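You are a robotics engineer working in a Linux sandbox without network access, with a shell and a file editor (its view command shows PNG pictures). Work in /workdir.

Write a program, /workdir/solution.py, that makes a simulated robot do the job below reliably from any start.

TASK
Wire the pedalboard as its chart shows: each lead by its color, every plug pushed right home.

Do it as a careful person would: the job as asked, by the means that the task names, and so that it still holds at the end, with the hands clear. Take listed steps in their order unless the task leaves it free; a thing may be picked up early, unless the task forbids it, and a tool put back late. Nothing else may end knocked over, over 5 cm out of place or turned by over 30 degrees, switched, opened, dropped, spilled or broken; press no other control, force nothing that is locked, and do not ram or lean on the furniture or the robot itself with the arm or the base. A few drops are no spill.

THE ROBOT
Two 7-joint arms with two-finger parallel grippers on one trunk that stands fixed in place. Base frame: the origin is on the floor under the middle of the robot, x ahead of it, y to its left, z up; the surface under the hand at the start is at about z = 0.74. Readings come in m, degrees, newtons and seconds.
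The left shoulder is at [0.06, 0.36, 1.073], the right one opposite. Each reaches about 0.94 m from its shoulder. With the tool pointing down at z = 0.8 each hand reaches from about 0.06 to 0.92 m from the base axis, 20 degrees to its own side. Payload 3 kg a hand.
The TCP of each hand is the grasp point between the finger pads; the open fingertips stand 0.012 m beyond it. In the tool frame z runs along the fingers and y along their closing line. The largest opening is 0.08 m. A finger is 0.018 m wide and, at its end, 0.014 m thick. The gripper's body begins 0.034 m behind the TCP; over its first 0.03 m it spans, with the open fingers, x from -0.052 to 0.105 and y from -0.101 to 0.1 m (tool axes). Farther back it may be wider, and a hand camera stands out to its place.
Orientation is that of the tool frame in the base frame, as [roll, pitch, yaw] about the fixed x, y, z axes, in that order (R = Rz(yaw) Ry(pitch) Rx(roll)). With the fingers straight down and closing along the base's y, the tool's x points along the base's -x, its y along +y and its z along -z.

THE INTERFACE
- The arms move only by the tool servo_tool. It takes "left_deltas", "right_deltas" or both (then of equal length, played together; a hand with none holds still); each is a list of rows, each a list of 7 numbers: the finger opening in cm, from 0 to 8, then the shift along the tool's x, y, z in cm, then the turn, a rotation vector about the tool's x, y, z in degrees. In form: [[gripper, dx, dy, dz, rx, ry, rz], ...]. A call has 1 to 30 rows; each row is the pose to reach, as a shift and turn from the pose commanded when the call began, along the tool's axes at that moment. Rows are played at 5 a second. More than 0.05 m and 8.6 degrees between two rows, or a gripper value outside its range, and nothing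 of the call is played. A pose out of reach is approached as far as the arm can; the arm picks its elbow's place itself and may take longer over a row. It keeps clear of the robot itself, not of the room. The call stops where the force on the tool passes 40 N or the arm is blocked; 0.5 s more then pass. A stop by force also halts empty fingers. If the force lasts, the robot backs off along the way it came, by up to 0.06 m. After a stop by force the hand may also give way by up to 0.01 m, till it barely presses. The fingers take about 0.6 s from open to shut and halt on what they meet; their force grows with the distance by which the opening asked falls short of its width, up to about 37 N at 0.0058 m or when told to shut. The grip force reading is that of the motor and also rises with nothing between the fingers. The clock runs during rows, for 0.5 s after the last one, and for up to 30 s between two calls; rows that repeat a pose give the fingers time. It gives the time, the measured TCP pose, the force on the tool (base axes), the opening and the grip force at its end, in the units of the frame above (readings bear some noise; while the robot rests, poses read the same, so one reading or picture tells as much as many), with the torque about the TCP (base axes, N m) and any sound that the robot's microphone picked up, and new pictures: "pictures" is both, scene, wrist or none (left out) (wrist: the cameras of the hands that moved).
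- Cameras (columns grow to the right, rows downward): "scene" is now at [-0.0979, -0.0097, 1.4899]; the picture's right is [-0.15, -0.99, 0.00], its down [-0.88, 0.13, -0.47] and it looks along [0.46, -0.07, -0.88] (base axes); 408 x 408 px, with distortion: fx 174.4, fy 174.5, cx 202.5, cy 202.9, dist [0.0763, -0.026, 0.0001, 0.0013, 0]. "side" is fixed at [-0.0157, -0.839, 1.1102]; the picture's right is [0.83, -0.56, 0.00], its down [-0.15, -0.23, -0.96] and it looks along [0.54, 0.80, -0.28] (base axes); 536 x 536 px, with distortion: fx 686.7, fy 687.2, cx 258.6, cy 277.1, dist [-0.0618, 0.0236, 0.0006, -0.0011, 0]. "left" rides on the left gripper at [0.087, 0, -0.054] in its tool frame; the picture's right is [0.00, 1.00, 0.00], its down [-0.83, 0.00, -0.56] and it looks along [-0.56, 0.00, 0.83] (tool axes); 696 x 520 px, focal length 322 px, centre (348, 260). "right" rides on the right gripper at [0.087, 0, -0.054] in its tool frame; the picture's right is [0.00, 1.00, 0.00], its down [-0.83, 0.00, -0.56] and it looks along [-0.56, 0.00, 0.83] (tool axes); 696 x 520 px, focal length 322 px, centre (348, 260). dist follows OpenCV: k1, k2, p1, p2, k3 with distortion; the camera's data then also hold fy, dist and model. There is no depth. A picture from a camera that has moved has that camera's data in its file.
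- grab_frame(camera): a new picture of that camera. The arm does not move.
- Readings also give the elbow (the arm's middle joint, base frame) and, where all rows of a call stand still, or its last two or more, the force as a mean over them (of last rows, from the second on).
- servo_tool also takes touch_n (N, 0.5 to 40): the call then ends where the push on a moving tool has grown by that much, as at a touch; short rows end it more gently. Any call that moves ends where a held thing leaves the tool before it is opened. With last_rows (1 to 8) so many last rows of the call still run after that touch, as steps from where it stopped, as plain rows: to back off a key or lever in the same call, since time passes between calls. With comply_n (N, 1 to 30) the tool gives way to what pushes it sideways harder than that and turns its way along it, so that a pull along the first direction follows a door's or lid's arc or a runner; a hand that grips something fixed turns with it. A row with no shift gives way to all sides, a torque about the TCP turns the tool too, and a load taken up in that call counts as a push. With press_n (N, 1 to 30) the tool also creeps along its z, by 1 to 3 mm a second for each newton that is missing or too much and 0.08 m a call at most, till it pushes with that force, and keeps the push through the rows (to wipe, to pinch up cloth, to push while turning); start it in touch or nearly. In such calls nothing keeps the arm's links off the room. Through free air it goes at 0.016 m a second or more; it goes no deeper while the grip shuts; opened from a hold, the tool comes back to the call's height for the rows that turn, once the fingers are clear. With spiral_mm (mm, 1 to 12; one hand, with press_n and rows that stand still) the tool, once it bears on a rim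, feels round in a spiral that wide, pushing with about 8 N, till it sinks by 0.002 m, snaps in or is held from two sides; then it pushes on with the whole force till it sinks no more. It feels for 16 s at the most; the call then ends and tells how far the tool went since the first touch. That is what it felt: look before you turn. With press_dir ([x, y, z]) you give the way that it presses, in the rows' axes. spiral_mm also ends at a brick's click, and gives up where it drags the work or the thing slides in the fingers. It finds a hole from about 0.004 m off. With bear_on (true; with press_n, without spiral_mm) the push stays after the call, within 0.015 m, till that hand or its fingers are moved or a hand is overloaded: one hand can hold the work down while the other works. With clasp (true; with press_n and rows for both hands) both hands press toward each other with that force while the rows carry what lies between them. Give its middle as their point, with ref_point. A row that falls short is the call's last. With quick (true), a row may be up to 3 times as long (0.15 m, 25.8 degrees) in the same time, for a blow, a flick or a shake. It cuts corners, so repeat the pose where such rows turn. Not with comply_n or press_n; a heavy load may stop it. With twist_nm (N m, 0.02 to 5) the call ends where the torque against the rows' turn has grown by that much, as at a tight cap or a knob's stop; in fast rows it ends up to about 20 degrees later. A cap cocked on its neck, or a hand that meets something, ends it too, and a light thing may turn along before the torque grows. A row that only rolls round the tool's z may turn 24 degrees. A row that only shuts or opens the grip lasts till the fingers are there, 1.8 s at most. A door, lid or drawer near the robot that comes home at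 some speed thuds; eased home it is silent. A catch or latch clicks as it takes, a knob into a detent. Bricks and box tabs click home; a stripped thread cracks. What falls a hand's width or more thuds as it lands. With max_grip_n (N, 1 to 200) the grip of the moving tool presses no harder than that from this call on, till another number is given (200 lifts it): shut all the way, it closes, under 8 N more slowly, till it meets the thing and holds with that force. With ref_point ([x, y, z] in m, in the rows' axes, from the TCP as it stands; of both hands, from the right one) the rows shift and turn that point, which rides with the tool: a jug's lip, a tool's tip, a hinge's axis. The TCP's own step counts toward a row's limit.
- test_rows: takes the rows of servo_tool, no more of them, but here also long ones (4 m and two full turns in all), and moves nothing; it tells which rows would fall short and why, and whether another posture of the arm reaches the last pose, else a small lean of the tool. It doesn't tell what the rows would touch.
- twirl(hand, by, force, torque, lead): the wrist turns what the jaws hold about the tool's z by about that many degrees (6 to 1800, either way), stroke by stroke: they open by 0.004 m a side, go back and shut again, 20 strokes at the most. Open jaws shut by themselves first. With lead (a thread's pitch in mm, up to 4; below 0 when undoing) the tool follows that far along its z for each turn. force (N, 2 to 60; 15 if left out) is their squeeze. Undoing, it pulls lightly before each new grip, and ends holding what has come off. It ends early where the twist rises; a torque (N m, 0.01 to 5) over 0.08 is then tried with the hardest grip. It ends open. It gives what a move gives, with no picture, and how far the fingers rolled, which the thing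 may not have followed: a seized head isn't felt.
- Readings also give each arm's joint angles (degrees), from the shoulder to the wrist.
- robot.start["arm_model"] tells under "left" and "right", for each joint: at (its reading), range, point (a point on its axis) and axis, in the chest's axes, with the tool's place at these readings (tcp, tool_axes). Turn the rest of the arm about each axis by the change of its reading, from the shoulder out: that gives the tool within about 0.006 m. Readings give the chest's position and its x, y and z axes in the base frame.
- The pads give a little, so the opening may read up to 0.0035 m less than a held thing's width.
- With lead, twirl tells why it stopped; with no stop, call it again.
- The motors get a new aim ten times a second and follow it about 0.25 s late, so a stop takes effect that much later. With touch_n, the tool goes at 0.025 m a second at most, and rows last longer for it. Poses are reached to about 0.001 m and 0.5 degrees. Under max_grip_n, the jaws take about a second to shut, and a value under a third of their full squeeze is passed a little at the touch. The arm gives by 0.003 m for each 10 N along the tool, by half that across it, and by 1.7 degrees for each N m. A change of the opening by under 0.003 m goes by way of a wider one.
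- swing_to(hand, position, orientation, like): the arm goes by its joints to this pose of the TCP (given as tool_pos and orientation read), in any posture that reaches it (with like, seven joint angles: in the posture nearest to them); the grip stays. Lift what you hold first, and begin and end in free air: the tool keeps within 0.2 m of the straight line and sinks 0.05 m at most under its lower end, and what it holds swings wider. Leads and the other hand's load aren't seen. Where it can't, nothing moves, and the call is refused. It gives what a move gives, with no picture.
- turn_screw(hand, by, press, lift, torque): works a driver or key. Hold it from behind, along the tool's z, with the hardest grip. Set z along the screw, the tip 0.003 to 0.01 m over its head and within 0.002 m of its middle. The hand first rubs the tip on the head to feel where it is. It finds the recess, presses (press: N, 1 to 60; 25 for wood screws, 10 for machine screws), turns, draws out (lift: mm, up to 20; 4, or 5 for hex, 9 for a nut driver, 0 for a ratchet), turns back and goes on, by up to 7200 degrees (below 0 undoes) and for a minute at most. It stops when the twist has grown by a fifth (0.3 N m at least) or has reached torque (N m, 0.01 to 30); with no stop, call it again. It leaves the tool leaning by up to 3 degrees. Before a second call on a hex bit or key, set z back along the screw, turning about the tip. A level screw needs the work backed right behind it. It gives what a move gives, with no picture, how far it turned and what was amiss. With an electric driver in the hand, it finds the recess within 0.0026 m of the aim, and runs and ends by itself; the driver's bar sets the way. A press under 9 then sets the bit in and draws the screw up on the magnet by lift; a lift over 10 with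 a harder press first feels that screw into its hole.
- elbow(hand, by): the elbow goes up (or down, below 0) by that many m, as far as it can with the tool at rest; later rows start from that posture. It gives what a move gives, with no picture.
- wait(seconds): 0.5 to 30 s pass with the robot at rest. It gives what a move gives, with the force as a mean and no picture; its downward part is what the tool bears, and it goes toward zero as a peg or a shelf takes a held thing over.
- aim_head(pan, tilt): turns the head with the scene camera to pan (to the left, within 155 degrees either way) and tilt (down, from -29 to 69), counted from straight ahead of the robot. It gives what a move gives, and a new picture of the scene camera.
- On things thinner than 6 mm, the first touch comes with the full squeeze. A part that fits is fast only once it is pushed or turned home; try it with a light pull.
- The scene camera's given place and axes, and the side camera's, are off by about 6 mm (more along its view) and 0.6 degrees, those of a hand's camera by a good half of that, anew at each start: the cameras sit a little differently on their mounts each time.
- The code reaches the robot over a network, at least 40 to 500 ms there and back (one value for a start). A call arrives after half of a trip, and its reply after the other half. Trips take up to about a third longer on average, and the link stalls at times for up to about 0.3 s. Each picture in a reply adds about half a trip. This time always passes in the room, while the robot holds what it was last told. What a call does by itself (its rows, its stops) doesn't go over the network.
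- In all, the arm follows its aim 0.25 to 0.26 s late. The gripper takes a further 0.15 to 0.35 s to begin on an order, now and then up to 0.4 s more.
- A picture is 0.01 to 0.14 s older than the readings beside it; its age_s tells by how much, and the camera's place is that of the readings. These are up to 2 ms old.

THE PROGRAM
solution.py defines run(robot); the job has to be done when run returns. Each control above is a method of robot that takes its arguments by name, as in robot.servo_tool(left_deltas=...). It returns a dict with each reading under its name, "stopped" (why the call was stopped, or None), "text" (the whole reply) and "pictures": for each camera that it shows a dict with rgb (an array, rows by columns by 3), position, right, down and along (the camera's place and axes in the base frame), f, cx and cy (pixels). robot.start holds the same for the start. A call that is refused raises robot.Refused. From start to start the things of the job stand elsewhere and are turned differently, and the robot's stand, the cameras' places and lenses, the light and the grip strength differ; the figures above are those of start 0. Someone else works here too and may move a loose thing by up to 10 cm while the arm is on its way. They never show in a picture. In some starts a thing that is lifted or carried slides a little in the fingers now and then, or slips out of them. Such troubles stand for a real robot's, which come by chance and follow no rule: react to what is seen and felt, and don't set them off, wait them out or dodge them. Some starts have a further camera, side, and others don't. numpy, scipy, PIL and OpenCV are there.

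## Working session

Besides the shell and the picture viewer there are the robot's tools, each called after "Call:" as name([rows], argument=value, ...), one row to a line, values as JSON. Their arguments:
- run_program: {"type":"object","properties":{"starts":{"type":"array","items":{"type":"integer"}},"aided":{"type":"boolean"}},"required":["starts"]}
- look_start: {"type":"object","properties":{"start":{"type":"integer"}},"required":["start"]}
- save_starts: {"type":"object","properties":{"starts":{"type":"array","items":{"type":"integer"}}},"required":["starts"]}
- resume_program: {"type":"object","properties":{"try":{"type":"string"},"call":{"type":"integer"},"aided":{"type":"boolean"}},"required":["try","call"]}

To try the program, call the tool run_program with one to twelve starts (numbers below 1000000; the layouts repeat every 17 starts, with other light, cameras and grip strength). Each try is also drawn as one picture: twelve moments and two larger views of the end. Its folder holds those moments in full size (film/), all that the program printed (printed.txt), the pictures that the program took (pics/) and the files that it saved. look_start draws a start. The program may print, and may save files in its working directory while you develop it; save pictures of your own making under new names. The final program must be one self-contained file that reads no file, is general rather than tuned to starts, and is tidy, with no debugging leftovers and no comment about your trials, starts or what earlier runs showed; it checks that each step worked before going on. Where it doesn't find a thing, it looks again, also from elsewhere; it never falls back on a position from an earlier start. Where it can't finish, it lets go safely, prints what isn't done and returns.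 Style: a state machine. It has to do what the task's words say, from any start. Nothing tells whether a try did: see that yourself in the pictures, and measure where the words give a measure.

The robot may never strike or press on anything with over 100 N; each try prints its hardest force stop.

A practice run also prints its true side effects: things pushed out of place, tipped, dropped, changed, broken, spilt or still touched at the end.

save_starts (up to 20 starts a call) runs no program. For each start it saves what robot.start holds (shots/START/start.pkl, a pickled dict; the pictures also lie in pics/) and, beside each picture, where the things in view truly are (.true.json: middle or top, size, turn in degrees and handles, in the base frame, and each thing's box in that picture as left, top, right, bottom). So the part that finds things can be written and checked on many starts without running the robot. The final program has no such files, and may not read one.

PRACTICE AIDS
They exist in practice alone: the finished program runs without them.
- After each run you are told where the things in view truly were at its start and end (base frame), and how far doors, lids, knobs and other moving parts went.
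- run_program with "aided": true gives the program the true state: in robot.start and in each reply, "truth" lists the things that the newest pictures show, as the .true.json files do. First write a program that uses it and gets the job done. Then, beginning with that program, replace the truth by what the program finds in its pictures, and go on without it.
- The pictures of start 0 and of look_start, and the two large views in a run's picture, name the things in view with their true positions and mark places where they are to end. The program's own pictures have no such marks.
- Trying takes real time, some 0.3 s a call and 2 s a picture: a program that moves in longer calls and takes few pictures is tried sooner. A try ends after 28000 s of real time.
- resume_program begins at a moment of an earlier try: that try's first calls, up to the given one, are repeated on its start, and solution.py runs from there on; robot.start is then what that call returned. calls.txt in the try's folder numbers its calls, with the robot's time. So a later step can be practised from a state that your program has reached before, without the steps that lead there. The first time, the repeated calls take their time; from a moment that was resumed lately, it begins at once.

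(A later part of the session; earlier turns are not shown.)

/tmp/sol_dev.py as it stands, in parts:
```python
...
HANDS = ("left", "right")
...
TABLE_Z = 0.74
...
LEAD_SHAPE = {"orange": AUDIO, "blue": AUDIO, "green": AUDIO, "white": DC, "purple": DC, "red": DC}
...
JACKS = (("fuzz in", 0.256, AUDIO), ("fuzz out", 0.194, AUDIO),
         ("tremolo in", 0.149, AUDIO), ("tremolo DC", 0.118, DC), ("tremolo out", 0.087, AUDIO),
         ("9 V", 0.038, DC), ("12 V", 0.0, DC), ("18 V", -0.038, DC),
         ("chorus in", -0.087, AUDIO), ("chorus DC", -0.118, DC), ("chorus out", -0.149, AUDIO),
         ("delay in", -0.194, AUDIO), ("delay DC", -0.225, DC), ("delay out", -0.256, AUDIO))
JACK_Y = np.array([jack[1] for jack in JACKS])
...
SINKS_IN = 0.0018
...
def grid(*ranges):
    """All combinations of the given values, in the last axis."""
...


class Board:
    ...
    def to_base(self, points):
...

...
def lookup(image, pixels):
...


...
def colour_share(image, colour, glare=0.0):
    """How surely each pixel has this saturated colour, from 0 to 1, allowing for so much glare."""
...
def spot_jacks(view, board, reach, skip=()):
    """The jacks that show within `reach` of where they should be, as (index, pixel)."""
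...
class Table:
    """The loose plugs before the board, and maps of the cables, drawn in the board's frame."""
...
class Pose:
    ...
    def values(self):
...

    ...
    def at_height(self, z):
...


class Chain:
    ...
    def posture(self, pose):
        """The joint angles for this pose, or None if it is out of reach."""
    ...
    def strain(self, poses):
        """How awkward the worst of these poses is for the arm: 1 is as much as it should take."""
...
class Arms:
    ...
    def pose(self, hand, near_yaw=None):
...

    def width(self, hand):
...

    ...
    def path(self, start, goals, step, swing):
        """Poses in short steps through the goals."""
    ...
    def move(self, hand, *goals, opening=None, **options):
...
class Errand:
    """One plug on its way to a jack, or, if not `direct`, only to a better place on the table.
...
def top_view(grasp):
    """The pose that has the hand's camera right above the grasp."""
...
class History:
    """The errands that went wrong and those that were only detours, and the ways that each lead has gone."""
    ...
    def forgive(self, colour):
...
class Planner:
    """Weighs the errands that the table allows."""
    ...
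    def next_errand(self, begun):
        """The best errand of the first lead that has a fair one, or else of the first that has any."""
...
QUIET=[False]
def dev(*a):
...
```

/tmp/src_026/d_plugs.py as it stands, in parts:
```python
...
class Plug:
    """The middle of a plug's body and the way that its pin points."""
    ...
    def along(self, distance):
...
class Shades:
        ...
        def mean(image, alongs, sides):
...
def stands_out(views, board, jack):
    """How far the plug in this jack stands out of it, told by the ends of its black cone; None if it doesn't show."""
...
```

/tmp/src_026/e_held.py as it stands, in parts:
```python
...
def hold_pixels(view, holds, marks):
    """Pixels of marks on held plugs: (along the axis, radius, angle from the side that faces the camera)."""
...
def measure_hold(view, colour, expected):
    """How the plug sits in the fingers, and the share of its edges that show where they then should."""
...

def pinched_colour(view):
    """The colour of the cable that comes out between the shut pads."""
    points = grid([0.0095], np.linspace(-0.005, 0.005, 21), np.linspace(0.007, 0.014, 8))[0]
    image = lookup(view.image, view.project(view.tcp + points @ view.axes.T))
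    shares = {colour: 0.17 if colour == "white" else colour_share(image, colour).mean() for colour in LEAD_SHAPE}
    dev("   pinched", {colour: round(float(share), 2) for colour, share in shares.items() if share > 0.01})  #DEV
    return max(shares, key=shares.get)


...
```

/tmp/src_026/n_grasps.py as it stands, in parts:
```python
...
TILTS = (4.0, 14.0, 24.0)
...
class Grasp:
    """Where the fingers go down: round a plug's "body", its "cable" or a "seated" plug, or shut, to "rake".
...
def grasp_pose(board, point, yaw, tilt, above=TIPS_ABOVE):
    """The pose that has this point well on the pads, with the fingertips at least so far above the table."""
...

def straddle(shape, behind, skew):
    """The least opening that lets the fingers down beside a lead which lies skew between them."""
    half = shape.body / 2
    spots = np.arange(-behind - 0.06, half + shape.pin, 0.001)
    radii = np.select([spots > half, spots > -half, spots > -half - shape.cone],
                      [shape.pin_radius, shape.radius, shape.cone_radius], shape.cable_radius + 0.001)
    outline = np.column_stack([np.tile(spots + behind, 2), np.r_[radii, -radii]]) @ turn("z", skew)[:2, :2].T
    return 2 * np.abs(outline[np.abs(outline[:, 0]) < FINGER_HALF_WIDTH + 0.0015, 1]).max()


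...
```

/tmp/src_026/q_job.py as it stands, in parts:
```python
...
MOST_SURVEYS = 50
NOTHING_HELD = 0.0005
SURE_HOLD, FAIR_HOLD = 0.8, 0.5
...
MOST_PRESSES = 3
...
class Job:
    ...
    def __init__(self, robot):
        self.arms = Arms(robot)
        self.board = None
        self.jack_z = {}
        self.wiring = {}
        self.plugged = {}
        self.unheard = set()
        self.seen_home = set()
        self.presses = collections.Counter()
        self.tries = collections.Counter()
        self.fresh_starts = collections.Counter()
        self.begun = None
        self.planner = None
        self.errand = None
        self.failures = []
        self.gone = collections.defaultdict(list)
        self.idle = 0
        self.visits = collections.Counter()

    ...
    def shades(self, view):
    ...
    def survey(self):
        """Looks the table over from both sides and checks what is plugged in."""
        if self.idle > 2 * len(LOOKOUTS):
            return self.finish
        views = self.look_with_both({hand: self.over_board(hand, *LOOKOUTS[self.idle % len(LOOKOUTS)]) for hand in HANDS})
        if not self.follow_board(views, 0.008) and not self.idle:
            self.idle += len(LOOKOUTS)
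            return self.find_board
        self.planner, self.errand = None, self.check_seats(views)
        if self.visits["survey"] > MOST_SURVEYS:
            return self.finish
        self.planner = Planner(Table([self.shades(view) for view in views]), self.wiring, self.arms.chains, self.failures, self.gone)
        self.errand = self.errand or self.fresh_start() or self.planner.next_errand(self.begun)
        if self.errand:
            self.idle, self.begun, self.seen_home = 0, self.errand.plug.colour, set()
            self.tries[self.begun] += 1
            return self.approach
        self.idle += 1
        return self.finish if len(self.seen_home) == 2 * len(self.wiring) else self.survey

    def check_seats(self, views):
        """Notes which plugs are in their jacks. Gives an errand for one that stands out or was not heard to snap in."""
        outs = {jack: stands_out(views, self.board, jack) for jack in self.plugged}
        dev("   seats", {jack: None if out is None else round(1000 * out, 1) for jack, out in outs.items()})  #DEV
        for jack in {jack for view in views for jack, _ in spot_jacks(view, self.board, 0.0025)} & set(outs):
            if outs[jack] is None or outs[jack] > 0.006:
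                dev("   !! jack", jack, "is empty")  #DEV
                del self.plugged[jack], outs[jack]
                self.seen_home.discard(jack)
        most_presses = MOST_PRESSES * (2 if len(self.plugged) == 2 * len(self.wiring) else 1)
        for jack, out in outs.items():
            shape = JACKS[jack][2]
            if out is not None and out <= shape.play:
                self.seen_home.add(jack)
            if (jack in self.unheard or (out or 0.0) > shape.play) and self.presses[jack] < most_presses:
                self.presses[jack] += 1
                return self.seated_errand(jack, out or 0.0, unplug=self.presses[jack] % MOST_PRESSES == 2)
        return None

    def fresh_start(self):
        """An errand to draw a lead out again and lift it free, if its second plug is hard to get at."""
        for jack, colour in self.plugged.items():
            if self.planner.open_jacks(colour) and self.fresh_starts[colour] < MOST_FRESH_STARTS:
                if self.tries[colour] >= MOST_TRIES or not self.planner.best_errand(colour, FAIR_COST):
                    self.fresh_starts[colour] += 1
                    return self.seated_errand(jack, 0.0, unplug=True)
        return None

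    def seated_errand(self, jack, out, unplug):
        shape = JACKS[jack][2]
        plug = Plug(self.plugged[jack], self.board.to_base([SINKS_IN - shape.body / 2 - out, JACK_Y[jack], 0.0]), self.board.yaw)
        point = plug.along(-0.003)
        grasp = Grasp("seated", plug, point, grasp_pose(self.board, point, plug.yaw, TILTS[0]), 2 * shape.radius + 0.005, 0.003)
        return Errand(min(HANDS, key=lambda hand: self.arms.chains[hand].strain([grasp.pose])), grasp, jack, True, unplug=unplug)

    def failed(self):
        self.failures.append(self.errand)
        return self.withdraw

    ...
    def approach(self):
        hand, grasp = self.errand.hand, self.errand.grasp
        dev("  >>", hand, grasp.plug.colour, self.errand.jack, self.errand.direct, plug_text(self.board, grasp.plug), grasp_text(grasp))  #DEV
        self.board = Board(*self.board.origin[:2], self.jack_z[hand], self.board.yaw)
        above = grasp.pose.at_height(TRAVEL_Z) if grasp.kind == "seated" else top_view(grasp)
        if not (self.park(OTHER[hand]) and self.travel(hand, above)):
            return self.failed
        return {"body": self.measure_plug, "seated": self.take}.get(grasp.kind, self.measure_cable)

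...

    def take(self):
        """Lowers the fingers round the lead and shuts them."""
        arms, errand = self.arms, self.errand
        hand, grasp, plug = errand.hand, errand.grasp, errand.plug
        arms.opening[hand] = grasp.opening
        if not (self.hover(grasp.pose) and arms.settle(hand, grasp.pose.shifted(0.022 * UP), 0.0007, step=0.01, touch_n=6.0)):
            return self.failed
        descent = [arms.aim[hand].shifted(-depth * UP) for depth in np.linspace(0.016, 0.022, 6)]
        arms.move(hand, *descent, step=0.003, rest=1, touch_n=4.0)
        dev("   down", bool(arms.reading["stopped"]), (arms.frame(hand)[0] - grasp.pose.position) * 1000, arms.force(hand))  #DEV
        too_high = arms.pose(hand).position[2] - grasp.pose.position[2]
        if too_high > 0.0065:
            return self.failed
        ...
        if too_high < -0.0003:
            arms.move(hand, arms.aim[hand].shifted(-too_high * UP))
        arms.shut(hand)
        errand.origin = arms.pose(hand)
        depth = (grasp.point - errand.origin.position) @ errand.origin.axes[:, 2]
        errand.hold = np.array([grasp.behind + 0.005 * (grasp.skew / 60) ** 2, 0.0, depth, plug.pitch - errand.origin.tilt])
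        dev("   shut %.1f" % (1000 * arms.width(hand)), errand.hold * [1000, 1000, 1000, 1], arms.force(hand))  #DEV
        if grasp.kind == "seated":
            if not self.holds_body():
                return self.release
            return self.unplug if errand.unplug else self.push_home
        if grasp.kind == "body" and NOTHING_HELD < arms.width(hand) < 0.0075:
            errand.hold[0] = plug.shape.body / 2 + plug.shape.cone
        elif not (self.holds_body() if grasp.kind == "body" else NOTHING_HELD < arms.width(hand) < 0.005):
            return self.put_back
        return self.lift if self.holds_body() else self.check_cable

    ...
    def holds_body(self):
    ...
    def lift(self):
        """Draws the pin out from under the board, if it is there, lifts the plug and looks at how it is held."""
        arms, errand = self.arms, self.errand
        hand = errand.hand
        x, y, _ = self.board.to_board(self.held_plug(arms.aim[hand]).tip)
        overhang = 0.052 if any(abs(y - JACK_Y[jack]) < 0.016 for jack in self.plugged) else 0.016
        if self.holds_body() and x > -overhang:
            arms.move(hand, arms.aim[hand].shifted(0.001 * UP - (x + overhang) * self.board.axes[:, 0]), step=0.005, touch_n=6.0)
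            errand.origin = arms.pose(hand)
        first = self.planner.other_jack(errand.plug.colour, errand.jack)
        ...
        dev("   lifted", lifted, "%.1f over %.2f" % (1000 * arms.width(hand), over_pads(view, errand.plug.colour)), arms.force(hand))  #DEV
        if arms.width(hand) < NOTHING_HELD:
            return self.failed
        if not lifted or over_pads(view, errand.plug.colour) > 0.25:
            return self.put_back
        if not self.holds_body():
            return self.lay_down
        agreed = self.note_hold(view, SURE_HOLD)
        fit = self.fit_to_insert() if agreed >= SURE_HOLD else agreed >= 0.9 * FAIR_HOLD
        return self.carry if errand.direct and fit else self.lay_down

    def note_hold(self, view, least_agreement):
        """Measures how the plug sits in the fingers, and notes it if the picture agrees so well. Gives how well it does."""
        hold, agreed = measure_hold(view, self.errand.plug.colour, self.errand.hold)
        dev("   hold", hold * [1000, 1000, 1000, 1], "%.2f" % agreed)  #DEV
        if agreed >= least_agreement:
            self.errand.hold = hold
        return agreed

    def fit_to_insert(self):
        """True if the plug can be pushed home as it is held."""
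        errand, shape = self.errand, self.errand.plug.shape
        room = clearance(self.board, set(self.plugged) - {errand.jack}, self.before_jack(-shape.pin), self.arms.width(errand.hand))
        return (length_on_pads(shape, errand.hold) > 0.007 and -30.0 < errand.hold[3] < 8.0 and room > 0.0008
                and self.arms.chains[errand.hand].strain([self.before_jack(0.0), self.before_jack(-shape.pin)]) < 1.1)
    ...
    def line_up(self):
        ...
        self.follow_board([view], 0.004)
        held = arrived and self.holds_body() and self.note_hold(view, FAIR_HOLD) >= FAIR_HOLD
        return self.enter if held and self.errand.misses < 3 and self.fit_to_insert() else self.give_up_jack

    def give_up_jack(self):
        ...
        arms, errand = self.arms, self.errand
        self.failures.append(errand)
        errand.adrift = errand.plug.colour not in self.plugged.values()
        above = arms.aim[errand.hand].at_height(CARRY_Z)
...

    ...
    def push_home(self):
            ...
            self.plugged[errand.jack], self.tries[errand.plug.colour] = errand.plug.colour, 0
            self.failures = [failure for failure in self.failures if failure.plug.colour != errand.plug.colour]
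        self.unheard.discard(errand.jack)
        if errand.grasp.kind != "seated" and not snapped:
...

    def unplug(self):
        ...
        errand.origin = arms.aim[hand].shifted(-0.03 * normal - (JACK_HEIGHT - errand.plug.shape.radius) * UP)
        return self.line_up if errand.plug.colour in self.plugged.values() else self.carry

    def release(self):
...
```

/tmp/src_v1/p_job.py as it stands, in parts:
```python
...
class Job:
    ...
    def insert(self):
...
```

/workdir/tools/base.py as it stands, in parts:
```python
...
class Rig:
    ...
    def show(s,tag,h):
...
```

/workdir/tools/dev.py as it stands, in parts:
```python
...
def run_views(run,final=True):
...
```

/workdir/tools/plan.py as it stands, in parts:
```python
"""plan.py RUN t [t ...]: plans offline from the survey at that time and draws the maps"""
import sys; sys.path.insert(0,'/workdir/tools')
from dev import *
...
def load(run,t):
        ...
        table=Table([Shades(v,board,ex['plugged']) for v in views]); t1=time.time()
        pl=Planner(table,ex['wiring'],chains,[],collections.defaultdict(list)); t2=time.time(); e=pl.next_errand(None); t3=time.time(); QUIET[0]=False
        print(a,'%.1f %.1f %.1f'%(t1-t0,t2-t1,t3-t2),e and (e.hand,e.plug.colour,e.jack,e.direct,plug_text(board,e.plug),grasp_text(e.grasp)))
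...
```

View /workdir/view/b.png

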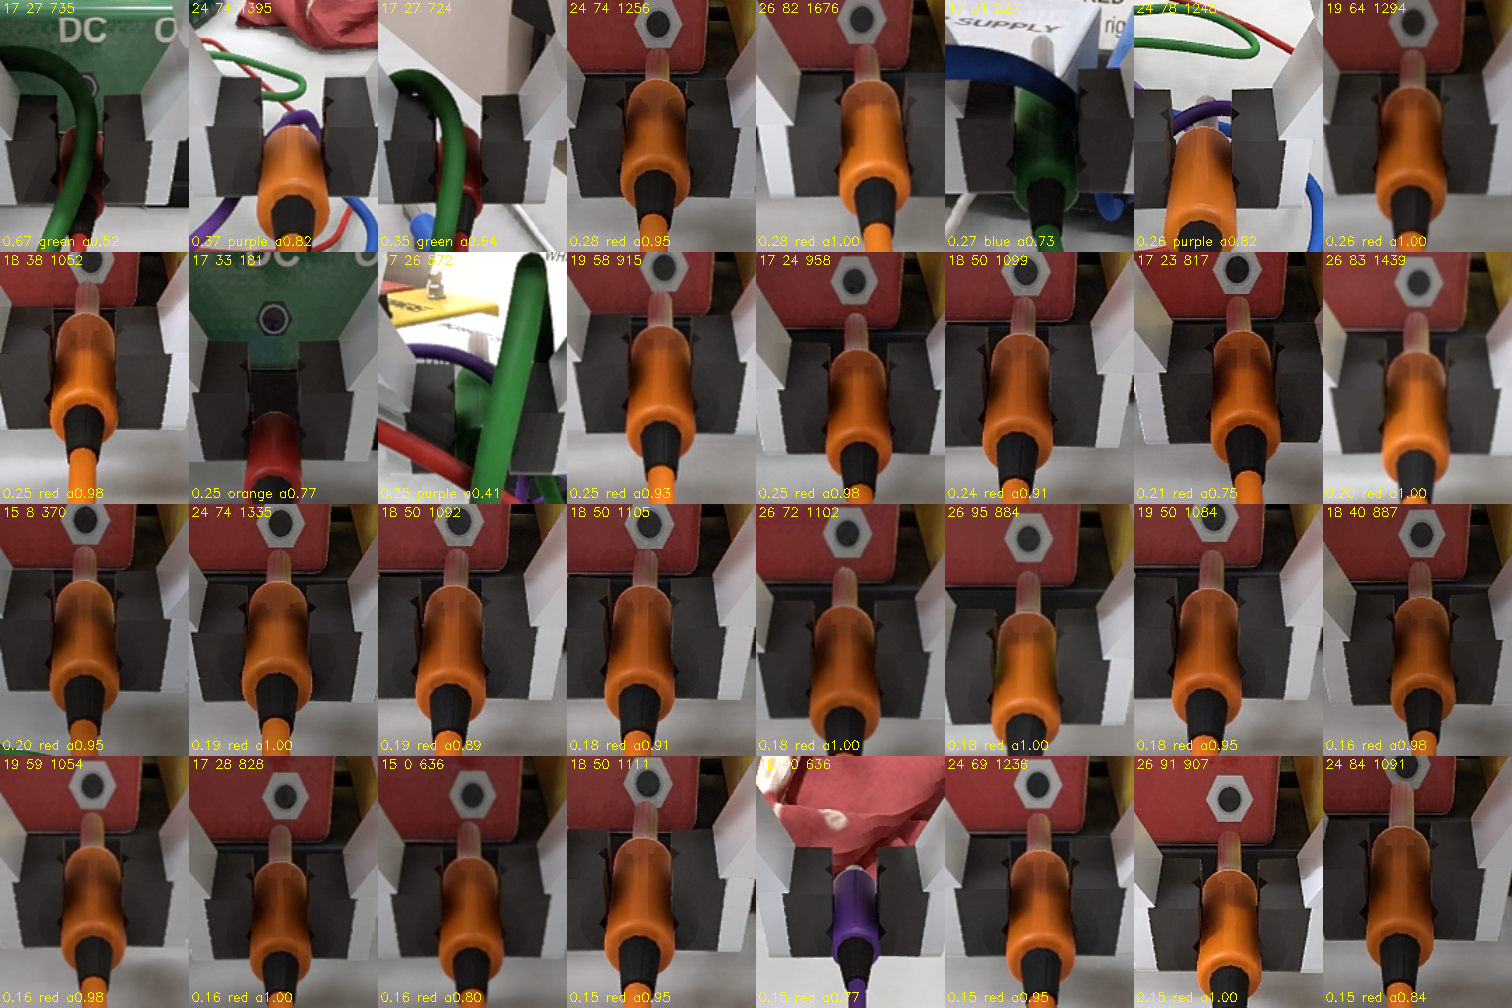

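```bash
cd /workdir && python3 - <<'EOF'
p='src/e_held.py'; s=open(p).read()
s=s.replace('''def pinched_colour(view):''','''def draped(view, colour, hold):
    """True if another lead's cable lies on the held plug."""
    shape = LEAD_SHAPE[colour]
    marks = grid(np.linspace(-shape.body / 2, shape.body / 2 - 0.003, 24), [shape.radius], np.linspace(-50.0, 50.0, 11))
    image = lookup(view.image, hold_pixels(view, hold, marks.reshape(-1, 3))[None])
    return any(colour_share(image, other).mean() > 0.08 for other in LEAD_SHAPE if other not in (colour, "white"))


def pinched_colour(view):''')
open(p,'w').write(s)

p='src/q_job.py'; s=open(p).read()
def sub(a,b):
    global s
    assert s.count(a)==1,(s.count(a),a)
    s=s.replace(a,b)
sub('''        self.failures = []
        self.gone = collections.defaultdict(list)
''','''        self.history = History()
''')
sub('''        self.planner, self.errand = None, self.check_seats(views)
        if self.visits["survey"] > MOST_SURVEYS:
            return self.finish
        self.planner = Planner(Table([self.shades(view) for view in views]), self.wiring, self.arms.chains, self.failures, self.gone)
        self.errand = self.errand or self.fresh_start() or self.planner.next_errand(self.begun)
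        if self.errand:
            self.idle, self.begun, self.seen_home = 0, self.errand.plug.colour, set()
            self.tries[self.begun] += 1
            return self.approach
''','''        self.planner, self.errand = None, self.check_seats(views)
        if self.visits["survey"] > MOST_SURVEYS:
            return self.finish
        self.planner = Planner(Table([self.shades(view) for view in views]), self.wiring, self.arms.chains, self.history)
        self.errand = self.errand or self.fresh_start() or self.planner.next_errand(self.begun)
        if self.errand:
            self.idle, self.begun = 0, self.errand.plug.colour
            self.tries[self.begun] += 1
            self.history.detours += [] if self.errand.direct else [self.errand]
            return self.approach
''')
a=s.index('    def check_seats(self, views):'); b=s.index('    def fresh_start(self):')
s=s[:a]+'''    def check_seats(self, views):
        """Notes which plugs are home. Gives an errand for one that stands out, seems gone or was not heard to snap in."""
        outs = {jack: stands_out(views, self.board, jack) for jack in self.plugged}
        dev("   seats", {jack: None if out is None else round(1000 * out, 1) for jack, out in outs.items()})  #DEV
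        self.seen_home |= {jack for jack, out in outs.items() if is_home(jack, out)}
        bare = {jack for view in views for jack, _ in spot_jacks(view, self.board, 0.0025)}
        complete = len(self.plugged) == 2 * len(self.wiring)
        for jack, out in outs.items():
            proud = out is not None and not is_home(jack, out)
            missing = out is None and (jack in bare or complete and jack not in self.seen_home)
            if (proud or missing or jack in self.unheard) and self.presses[jack] < MOST_PRESSES * (2 if complete else 1):
                self.presses[jack] += 1
                self.seen_home.discard(jack)
                return self.seated_errand(jack, out, unplug=proud and self.presses[jack] % MOST_PRESSES == 2)
        return None

'''+s[b:]
sub('''                    return self.seated_errand(jack, 0.0, unplug=True)''','''                    return self.seated_errand(jack, 0.0, unplug=True)''')
a=s.index('    def seated_errand(self, jack, out, unplug):'); b=s.index('    def failed(self):')
s=s[:a]+'''    def seated_errand(self, jack, out, unplug):
        grasp = seated_grasp(self.board, self.plugged[jack], jack, out)
        return Errand(min(HANDS, key=lambda hand: self.arms.chains[hand].strain([grasp.pose])), grasp, jack, True, unplug=unplug)

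'''+s[b:]
sub('''        self.failures.append(self.errand)
        return self.withdraw''','''        self.history.failures.append(self.errand)
        return self.withdraw''')
sub('''"seated": self.take}''','''"seated": self.measure_seat}''')
sub('''    def take(self):
        """Lowers the fingers round the lead and shuts them."""
        arms, errand = self.arms, self.errand
        hand, grasp, plug = errand.hand, errand.grasp, errand.plug
''','''    def measure_seat(self):
        """Looks closely at a jack. Its plug may be gone, or, if it had been hidden, turn out to be home."""
        arms, errand = self.arms, self.errand
        arms.move(errand.hand, look=True)
        view = arms.view(errand.hand)
        out = stands_out([view], self.board, errand.jack)
        dev("   seat", out)  #DEV
        if out is None and errand.jack in dict(spot_jacks(view, self.board, 0.0025)):
            dev("   !! jack", errand.jack, "is empty")  #DEV
            del self.plugged[errand.jack]
            return self.survey
        if is_home(errand.jack, out) and not errand.plug.score and errand.jack not in self.unheard:
            self.seen_home.add(errand.jack)
            return self.survey
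        if out is not None:
            errand.grasp = seated_grasp(self.board, errand.plug.colour, errand.jack, out)
        return self.take

    def take(self):
        """Lowers the fingers round the lead and shuts them."""
        arms, errand = self.arms, self.errand
        hand, grasp, plug = errand.hand, errand.grasp, errand.plug
        self.seen_home.clear()
''')
sub('''            if not self.holds_body():
                return self.release
            return self.unplug''','''            if arms.width(hand) < NOTHING_HELD:
                dev("   !! jack", errand.jack, "feels empty")  #DEV
                del self.plugged[errand.jack]
            if not self.holds_body():
                return self.release
            return self.unplug''')
sub('''        agreed = self.note_hold(view, SURE_HOLD)
        fit =''','''        agreed, tangled = self.note_hold(view, SURE_HOLD)
        if tangled:
            return self.put_back
        fit =''')
sub('''        """Measures how the plug sits in the fingers, and notes it if the picture agrees so well. Gives how well it does."""
        hold, agreed = measure_hold(view, self.errand.plug.colour, self.errand.hold)
        dev("   hold", hold * [1000, 1000, 1000, 1], "%.2f" % agreed)  #DEV
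        if agreed >= least_agreement:
            self.errand.hold = hold
        return agreed
''','''        """Measures how the plug sits in the fingers, and notes it if the picture agrees so well.

        Gives how well it does, and whether another cable has come along.
        """
        colour = self.errand.plug.colour
        hold, agreed = measure_hold(view, colour, self.errand.hold)
        dev("   hold", hold * [1000, 1000, 1000, 1], "%.2f" % agreed)  #DEV
        if draped(view, colour, hold): dev("   !! draped")  #DEV
        if agreed >= least_agreement:
            self.errand.hold = hold
        return agreed, draped(view, colour, hold)
''')
sub('''        held = arrived and self.holds_body() and self.note_hold(view, FAIR_HOLD) >= FAIR_HOLD
        return self.enter if held and self.errand.misses < 3 and self.fit_to_insert() else self.give_up_jack
''','''        if not (arrived and self.holds_body() and self.errand.misses < 3):
            return self.give_up_jack
        agreed, tangled = self.note_hold(view, FAIR_HOLD)
        return self.enter if agreed >= FAIR_HOLD and not tangled and self.fit_to_insert() else self.give_up_jack
''')
sub('''        self.failures.append(errand)
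''','''        self.history.failures.append(errand)
''')
sub('''            self.failures = [failure for failure in self.failures if failure.plug.colour != errand.plug.colour]
''','''            self.history.forgive(errand.plug.colour)
''')
sub('''        return self.line_up if errand.plug.colour in self.plugged.values() else self.carry
''','''        if errand.plug.colour not in self.plugged.values():
            return self.carry
        return self.line_up if self.presses[errand.jack] <= MOST_PRESSES else self.give_up_jack
''')
open(p,'w').write(s)

p='src/n_grasps.py'; s=open(p).read()
sub('''def straddle(shape, behind, skew):''','''def seated_grasp(board, colour, jack, out):
    """The grasp of a plug that stands so far out of this jack. If that is None, the plug has no score, since it didn't show."""
    shape = LEAD_SHAPE[colour]
    centre = board.to_base([SINKS_IN - shape.body / 2 - (out or 0.0), JACK_Y[jack], 0.0])
    plug = Plug(colour, centre, board.yaw, score=float(out is not None))
    point = plug.along(-0.003)
    return Grasp("seated", plug, point, grasp_pose(board, point, plug.yaw, TILTS[0]), 2 * shape.radius + 0.005, 0.003)


def straddle(shape, behind, skew):''')
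open(p,'w').write(s)

p='src/d_plugs.py'; s=open(p).read()
s=s.rstrip('\n')+'''


def is_home(jack, out):
    return out is not None and out <= JACKS[jack][2].play
'''
open(p,'w').write(s)
EOF
sed -i 's/chains,\[\],collections.defaultdict(list))/chains,History())/' tools/plan.py /tmp/first.py; grep -n "self.failures\|self.gone" src/q_job.py; grep -n "Planner(" tools/*.py /tmp/*.py | grep -v sol_dev | cut -c1-160
cat > /tmp/seat.py <<'EOF'
import sys,pickle,glob,os; sys.path.insert(0,'/workdir/tools')
from dev import *
QUIET[0]=True
for name in sys.argv[1:]:
    cams,V=run_views(name); row=[]
    for i,v in enumerate(V):
        ex=v.extra
        if v.tag=='withdraw' and ex.get('jack') in ex['plugged']:
            j=ex['jack']; b=Board(*ex['board'])
            if np.linalg.norm((v.tcp-b.jack(j))[:2])>0.05: continue
            S=[w for w in V[i:] if w.tag=='survey'][:2]
            o=stands_out([v],b,j); o2=stands_out(S,Board(*V[min(V.index(S[-1])+1,len(V)-1)].extra['board']),j); bare=j in dict(spot_jacks(v,b,0.0025))
            f=lambda o:'N' if o is None else '%.1f'%(1000*o)
            row.append('%d:%s/%s%s'%(j,f(o),f(o2),'B' if bare else ''))
    print(name,*row,flush=True)
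EOF
python3 /tmp/seat.py 026_start82 026_start83 026_start71 026_start72 026_start73 026_start75
```

```text
tools/plan.py:33:        pl=Planner(table,ex['wiring'],chains,History()); t2=time.time(); e=pl.next_errand(None); t3=time.time(); QUIET[0]=False
/tmp/first.py:12:    table=Table([Shades(v,board,ex['plugged']) for v in views]); pl=Planner(table,ex['wiring'],chains,History()); e=pl.next_errand(None); QUIET
/tmp/mem.py:12:    pl=Planner(table,ex['wiring'],chains,[]); b=rss(); e=pl.next_errand(None); c=rss()
/tmp/sol_019.py:1704:        self.planner = Planner(Table([self.shades(view) for view in views]), self.wiring, self.arms.chains, self.failures)
/tmp/top.py:6:    table=Table([Shades(v,board,ex['plugged']) for v in views]); pl=Planner(table,ex['wiring'],chains,[])
026_start82 12:1.3/0.8 6:1.0/1.0 11:-0.5/-0.5 10:2.5/2.3 10:2.3/2.8 10:2.5/2.5 6:1.0/1.3 10:2.8/2.8 5:0.3/0.5 9:1.3/1.5 8:1.8/2.3 8:1.8/2.3 6:0.8/1.0 8:2.0/2.5 8:2.3/2.3 8:3.0/2.5 4:-0.2/-0.2 3:0.8/1.0 3:1.0/1.5 7:4.8/2.8 7:4.8/2.8 7:4.5/2.8 7:4.8/2.8 7:4.5/2.8 7:4.3/2.8 7:2.0/1.5 1:-0.5/-0.2 2:-0.7/-0.2 10:-1.0/-0.5 8:-0.5/-0.2
026_start83 11:-1.0/-0.5 10:-0.2/-0.5 5:0.3/1.0 9:0.3/0.3 6:0.3/1.0 12:1.5/0.5 8:-1.2/-0.5 4:11.0/11.0 3:1.0/0.8 12:1.5/0.8 7:1.3/0.5 1:-0.7/-0.5 2:-1.0/0.3
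026_start71 11:-0.7/-0.5 10:-0.5/-0.7 5:0.8/0.5 9:1.0/0.8 6:0.5/1.3 12:1.0/0.3 8:-0.2/-0.2 4:-0.5/-0.2 3:0.3/1.0 7:1.0/0.5 1:-0.5/-0.5 2:-0.2/-0.7
026_start72 11:-0.7/-0.7 10:0.5/0.5 4:-1.0/-0.5 8:-0.5/-0.2 5:0.3/0.3 9:1.3/1.5 12:-0.2/0.5 6:0.3/0.5 3:0.8/0.8 7:0.3/0.3 1:-0.7/-0.2 2:-0.2/-0.2
026_start73 10:-0.2/0.0 11:-0.7/-0.7 5:0.8/0.5 9:1.3/0.8 12:0.8/1.3 6:0.8/0.5 8:-0.5/-0.7 4:-0.7/-0.5 1:0.0/-0.5 2:-0.7/-0.2 3:2.3/1.8 7:0.5/0.8
026_start75 11:-1.2/-0.7 10:0.0/-0.2 9:0.5/0.5 5:0.0/0.5 12:0.5/0.3 6:-0.5/0.8 8:-1.0/0.0 4:-0.5/-0.5 3:1.0/0.5 7:0.5/1.0 1:0.3/-0.5 2:-0.7/-1.0
```

```bash
cd /workdir && python3 tools/plan.py 026_start68:66 026_start68:136 026_start68:270 026_start68:990 | cut -c1-200; cat build.sh; cat /tmp/exp.py
```

```text
   order ['green', 'purple', 'red', 'blue', 'white', 'orange']
   green 10 (d35 y-82 h6 yaw-78 p0 s1.00) 9.5 [body skew-64 tilt24 open71 behind-3 z16 cost3.3]
   green 11 (d35 y-82 h6 yaw-78 p0 s1.00) 4.1 [body skew-64 tilt24 open71 behind-3 z16 cost3.3]
   green 10 (d66 y148 h6 yaw94 p0 s1.00) 9.5 [body skew64 tilt14 open71 behind-3 z15 cost2.9]
   green 11 (d66 y148 h6 yaw94 p0 s1.00) 5.0 [body skew64 tilt14 open71 behind-3 z15 cost2.9]
026_start68:66 1.3 1.2 4.9 ('left', 'green', 11, np.True_, '(d35 y-82 h6 yaw-78 p0 s1.00)', '[body skew-64 tilt24 open71 behind-3 z16 cost3.3]')
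   via [-38.5 -83.4  95. ] tail [-174.7  -59. ] 113 c5.0 low [ -55.2 -138.7] -7
   order ['green', 'purple', 'red', 'blue', 'white', 'orange']
   green 10 (d137 y-6 h6 yaw87 p0 s0.99) 10.8 [body skew0 tilt4 open27 behind2 z17 cost2.0]
   green 11 (d137 y-6 h6 yaw87 p0 s0.99) 5.6 [body skew0 tilt4 open27 behind2 z17 cost2.0]
   green 10 (d151 y-239 h6 yaw-92 p0 s0.99) 9.5 [body skew0 tilt4 open27 behind2 z14 cost0.0]
   green 11 (d151 y-239 h6 yaw-92 p0 s0.99) 3.6 [body skew0 tilt4 open27 behind2 z14 cost0.0]
026_start68:136 1.1 1.0 19.3 ('left', 'green', 11, False, '(d151 y-239 h6 yaw-92 p0 s0.99)', '[cable skew0 tilt4 open18 behind163 z14 cost6.1]')
   order ['green', 'purple', 'red', 'blue', 'white', 'orange']
   green 10 (d189 y-27 h6 yaw95 p0 s1.00) 11.1 [body skew0 tilt4 open27 behind2 z17 cost1.5]
   green 11 (d189 y-27 h6 yaw95 p0 s1.00) 6.1 [body skew0 tilt4 open27 behind2 z17 cost1.5]
   green 10 (d176 y-258 h6 yaw-88 p0 s0.99) 9.1 [body skew0 tilt4 open27 behind2 z14 cost0.0]
   green 11 (d176 y-258 h6 yaw-88 p0 s0.99) 4.5 [body skew0 tilt4 open27 behind2 z14 cost0.0]
026_start68:270 1.0 0.9 26.3 ('left', 'green', 11, False, '(d189 y-27 h6 yaw-265 p0 s1.00)', '[body skew-43 tilt4 open47 behind-0 z17 cost3.2]')
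   place [-140.  -30.] 70.0 0.6
   order ['red', 'blue', 'white', 'orange']
   red 6 (d170 y106 h6 yaw82 p0 s1.00) 9.0 [body skew0 tilt4 open16 behind2 z14 cost1.4]
   red 12 (d170 y106 h6 yaw82 p0 s1.00) 2.9 [body skew0 tilt4 open16 behind2 z14 cost1.4]
   red 6 (d114 y-298 h6 yaw-58 p0 s1.00) 10.2 [body skew0 tilt4 open25 behind2 z14 cost0.0]
   red 12 (d114 y-298 h6 yaw-58 p0 s1.00) 1.0 [body skew0 tilt4 open25 behind2 z14 cost0.0]
026_start68:990 1.5 0.7 27.8 ('left', 'red', 12, np.False_, '(d170 y106 h6 yaw82 p0 s1.00)', '[body skew0 tilt4 open16 behind2 z14 cost1.4]')
   place [-140.  120.] 70.0 0.4
#!/bin/bash
# build.sh [extra.py] : dev build with logging tail;  build.sh final : clean build (drops lines marked #DEV)
cd /workdir
if [ "$1" = final ]; then cat src/[a-y]_*.py | grep -v '#DEV$' > solution.py; else cat src/[a-y]_*.py src/z_tail.py $1 > solution.py; fi
python3 -m py_compile solution.py && wc -l solution.py; date
MOST_SURVEYS = 30
```

```bash
cd /workdir && cat > /tmp/r3.py <<'EOF'
import sys; sys.path.insert(0,'/workdir/tools')
from plan import *
views,ex,board,chains=load('026_start68',990)
print(np.degrees(chains['right'].limits).T)
def show(h,name,p):
    q=chains[h].posture(p); print(h,name,None if q is None else np.round(q),'%.2f'%chains[h].strain([p]))
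for d,y,yaw in ((114,-298,-58),(151,-239,-92),(170,106,82),(140,121,69),(140,-30,70),(137,-6,87),(125,-150,-90),(125,-200,90)):
    pl=Plug('red',board.to_base([-d/1e3,y/1e3,-0.04]),board.yaw+yaw); g=Grasp('body',pl,pl.centre,grasp_pose(board,pl.centre,pl.yaw,4),0.03)
    print('--',d,y,yaw)
    for h in HANDS:
        show(h,'grasp',g.pose); show(h,'top',top_view(g)); show(h,'high',g.pose.at_height(TABLE_Z+0.45))
EOF
python3 /tmp/r3.py
```

```text
[[-158.  -93. -158.   12. -158.  -27. -203.]
 [ 158.   93.  158.  168.  158.  173.  113.]]
-- 114 -298 -58
left grasp None inf
left top None inf
left high None inf
right grasp [  9.  19.  -9. 163.   8.  -5.  55.] 1.02
right top [-16.  -3.  -0. 152.  16.  43.  33.] 0.59
right high [ -3. -41.   1. 139.  -3.  80.  60.] 0.15
-- 151 -239 -92
left grasp [ 65.  60.   1.  74.   2.  43. -32.] 0.53
left top None inf
left high None inf
right grasp [ 24.  18. -11. 167.   9.  -3. 100.] 1.15
right top [-57. -30.  54. 168.  57.  48.  42.] 1.19
right high [  9. -45.   1. 141.  -3.  85. 105.] 0.21
-- 170 106 82
left grasp [ 71.  28. -19. 140.  21.  17. 113.] 0.42
left top [ 40.  -3.  -1. 155.  34.  24.  87.] 0.71
left high [ -4. -25.  44. 119.  14.  82. 113.] 0.98
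right grasp [ 48.  29.   3. 138.   4.  10. -32.] 0.12
right top [ 57.  22.  -1. 114.  -6.  57. -18.] 0.02
right high [ 50. -15.  -0. 118.   2.  73. -29.] 0.00
-- 140 121 69
left grasp [ 52.  27.  -7. 139.  -2.  15. 113.] 0.16
left top [ 33.   3.   1. 147.  29.  32.  74.] 0.42
left high [ 45. -16.   0. 118.  -4.  79. 111.] 0.01
right grasp [ 48.  31.   1. 133.   2.  12. -19.] 0.03
right top [ 53.  28.  -0. 105.  -4.  62. -11.] 0.01
right high [ 49. -10.  -0. 113.   1.  73. -17.] 0.00
-- 140 -30 70
left grasp [ 74.  39. -17. 116.  15.  29. 113.] 0.75
left top [ 45.  14.   3. 131.  26.  31.  92.] 0.06
left high [125.  15. -77.  95.  11.  84. 113.] 4.22
right grasp [ 30.  23.   5. 153.   2.   1. -33.] 0.63
right top [ 43.  11.  -0. 132.  -8.  51. -18.] 0.01
right high [ 36. -29.  -0. 131.   2.  75. -31.] 0.01
-- 137 -6 87
left grasp [ 90.  43. -34. 118.  38.  34. 113.] 1.76
left top [ 45.   9.   2. 140.  28.  23. 106.] 0.18
left high [130.  37. -98.  96.  33.  92. 113.] 4.53
right grasp [ 32.  24.   6. 149.   5.   4. -51.] 0.50
right top [ 48.  11.  -1. 132. -11.  50. -28.] 0.02
right high [ 38. -25.  -0. 128.   3.  75. -47.] 0.01
-- 125 -150 -90
left grasp [ 59.  49.   1.  95.   3.  33. -36.] 0.02
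left top [ 66.  61.  -1.  48.  -6.  85. -27.] 0.81
left high [ 60.  22.   0.  71.   2.  83. -34.] 0.21
right grasp [ 35.  20. -11. 158.   5.   4. 113.] 0.84
right top [ 10. -14.  -4. 167.  31.  28.  73.] 1.15
right high [ 15. -35.   5. 134.  -1.  82. 113.] 0.12
-- 125 -200 90
left grasp None inf
left top [ 92.  36. -37. 107.  48.  39. 113.] 2.02
left high None inf
right grasp [ -1.  19.  13. 163.   9.  -2. -85.] 0.98
right top [ 26.  -6.   1. 156. -20.  40. -43.] 0.75
right high [ 11. -40.  -1. 138.   4.  81. -77.] 0.11
```

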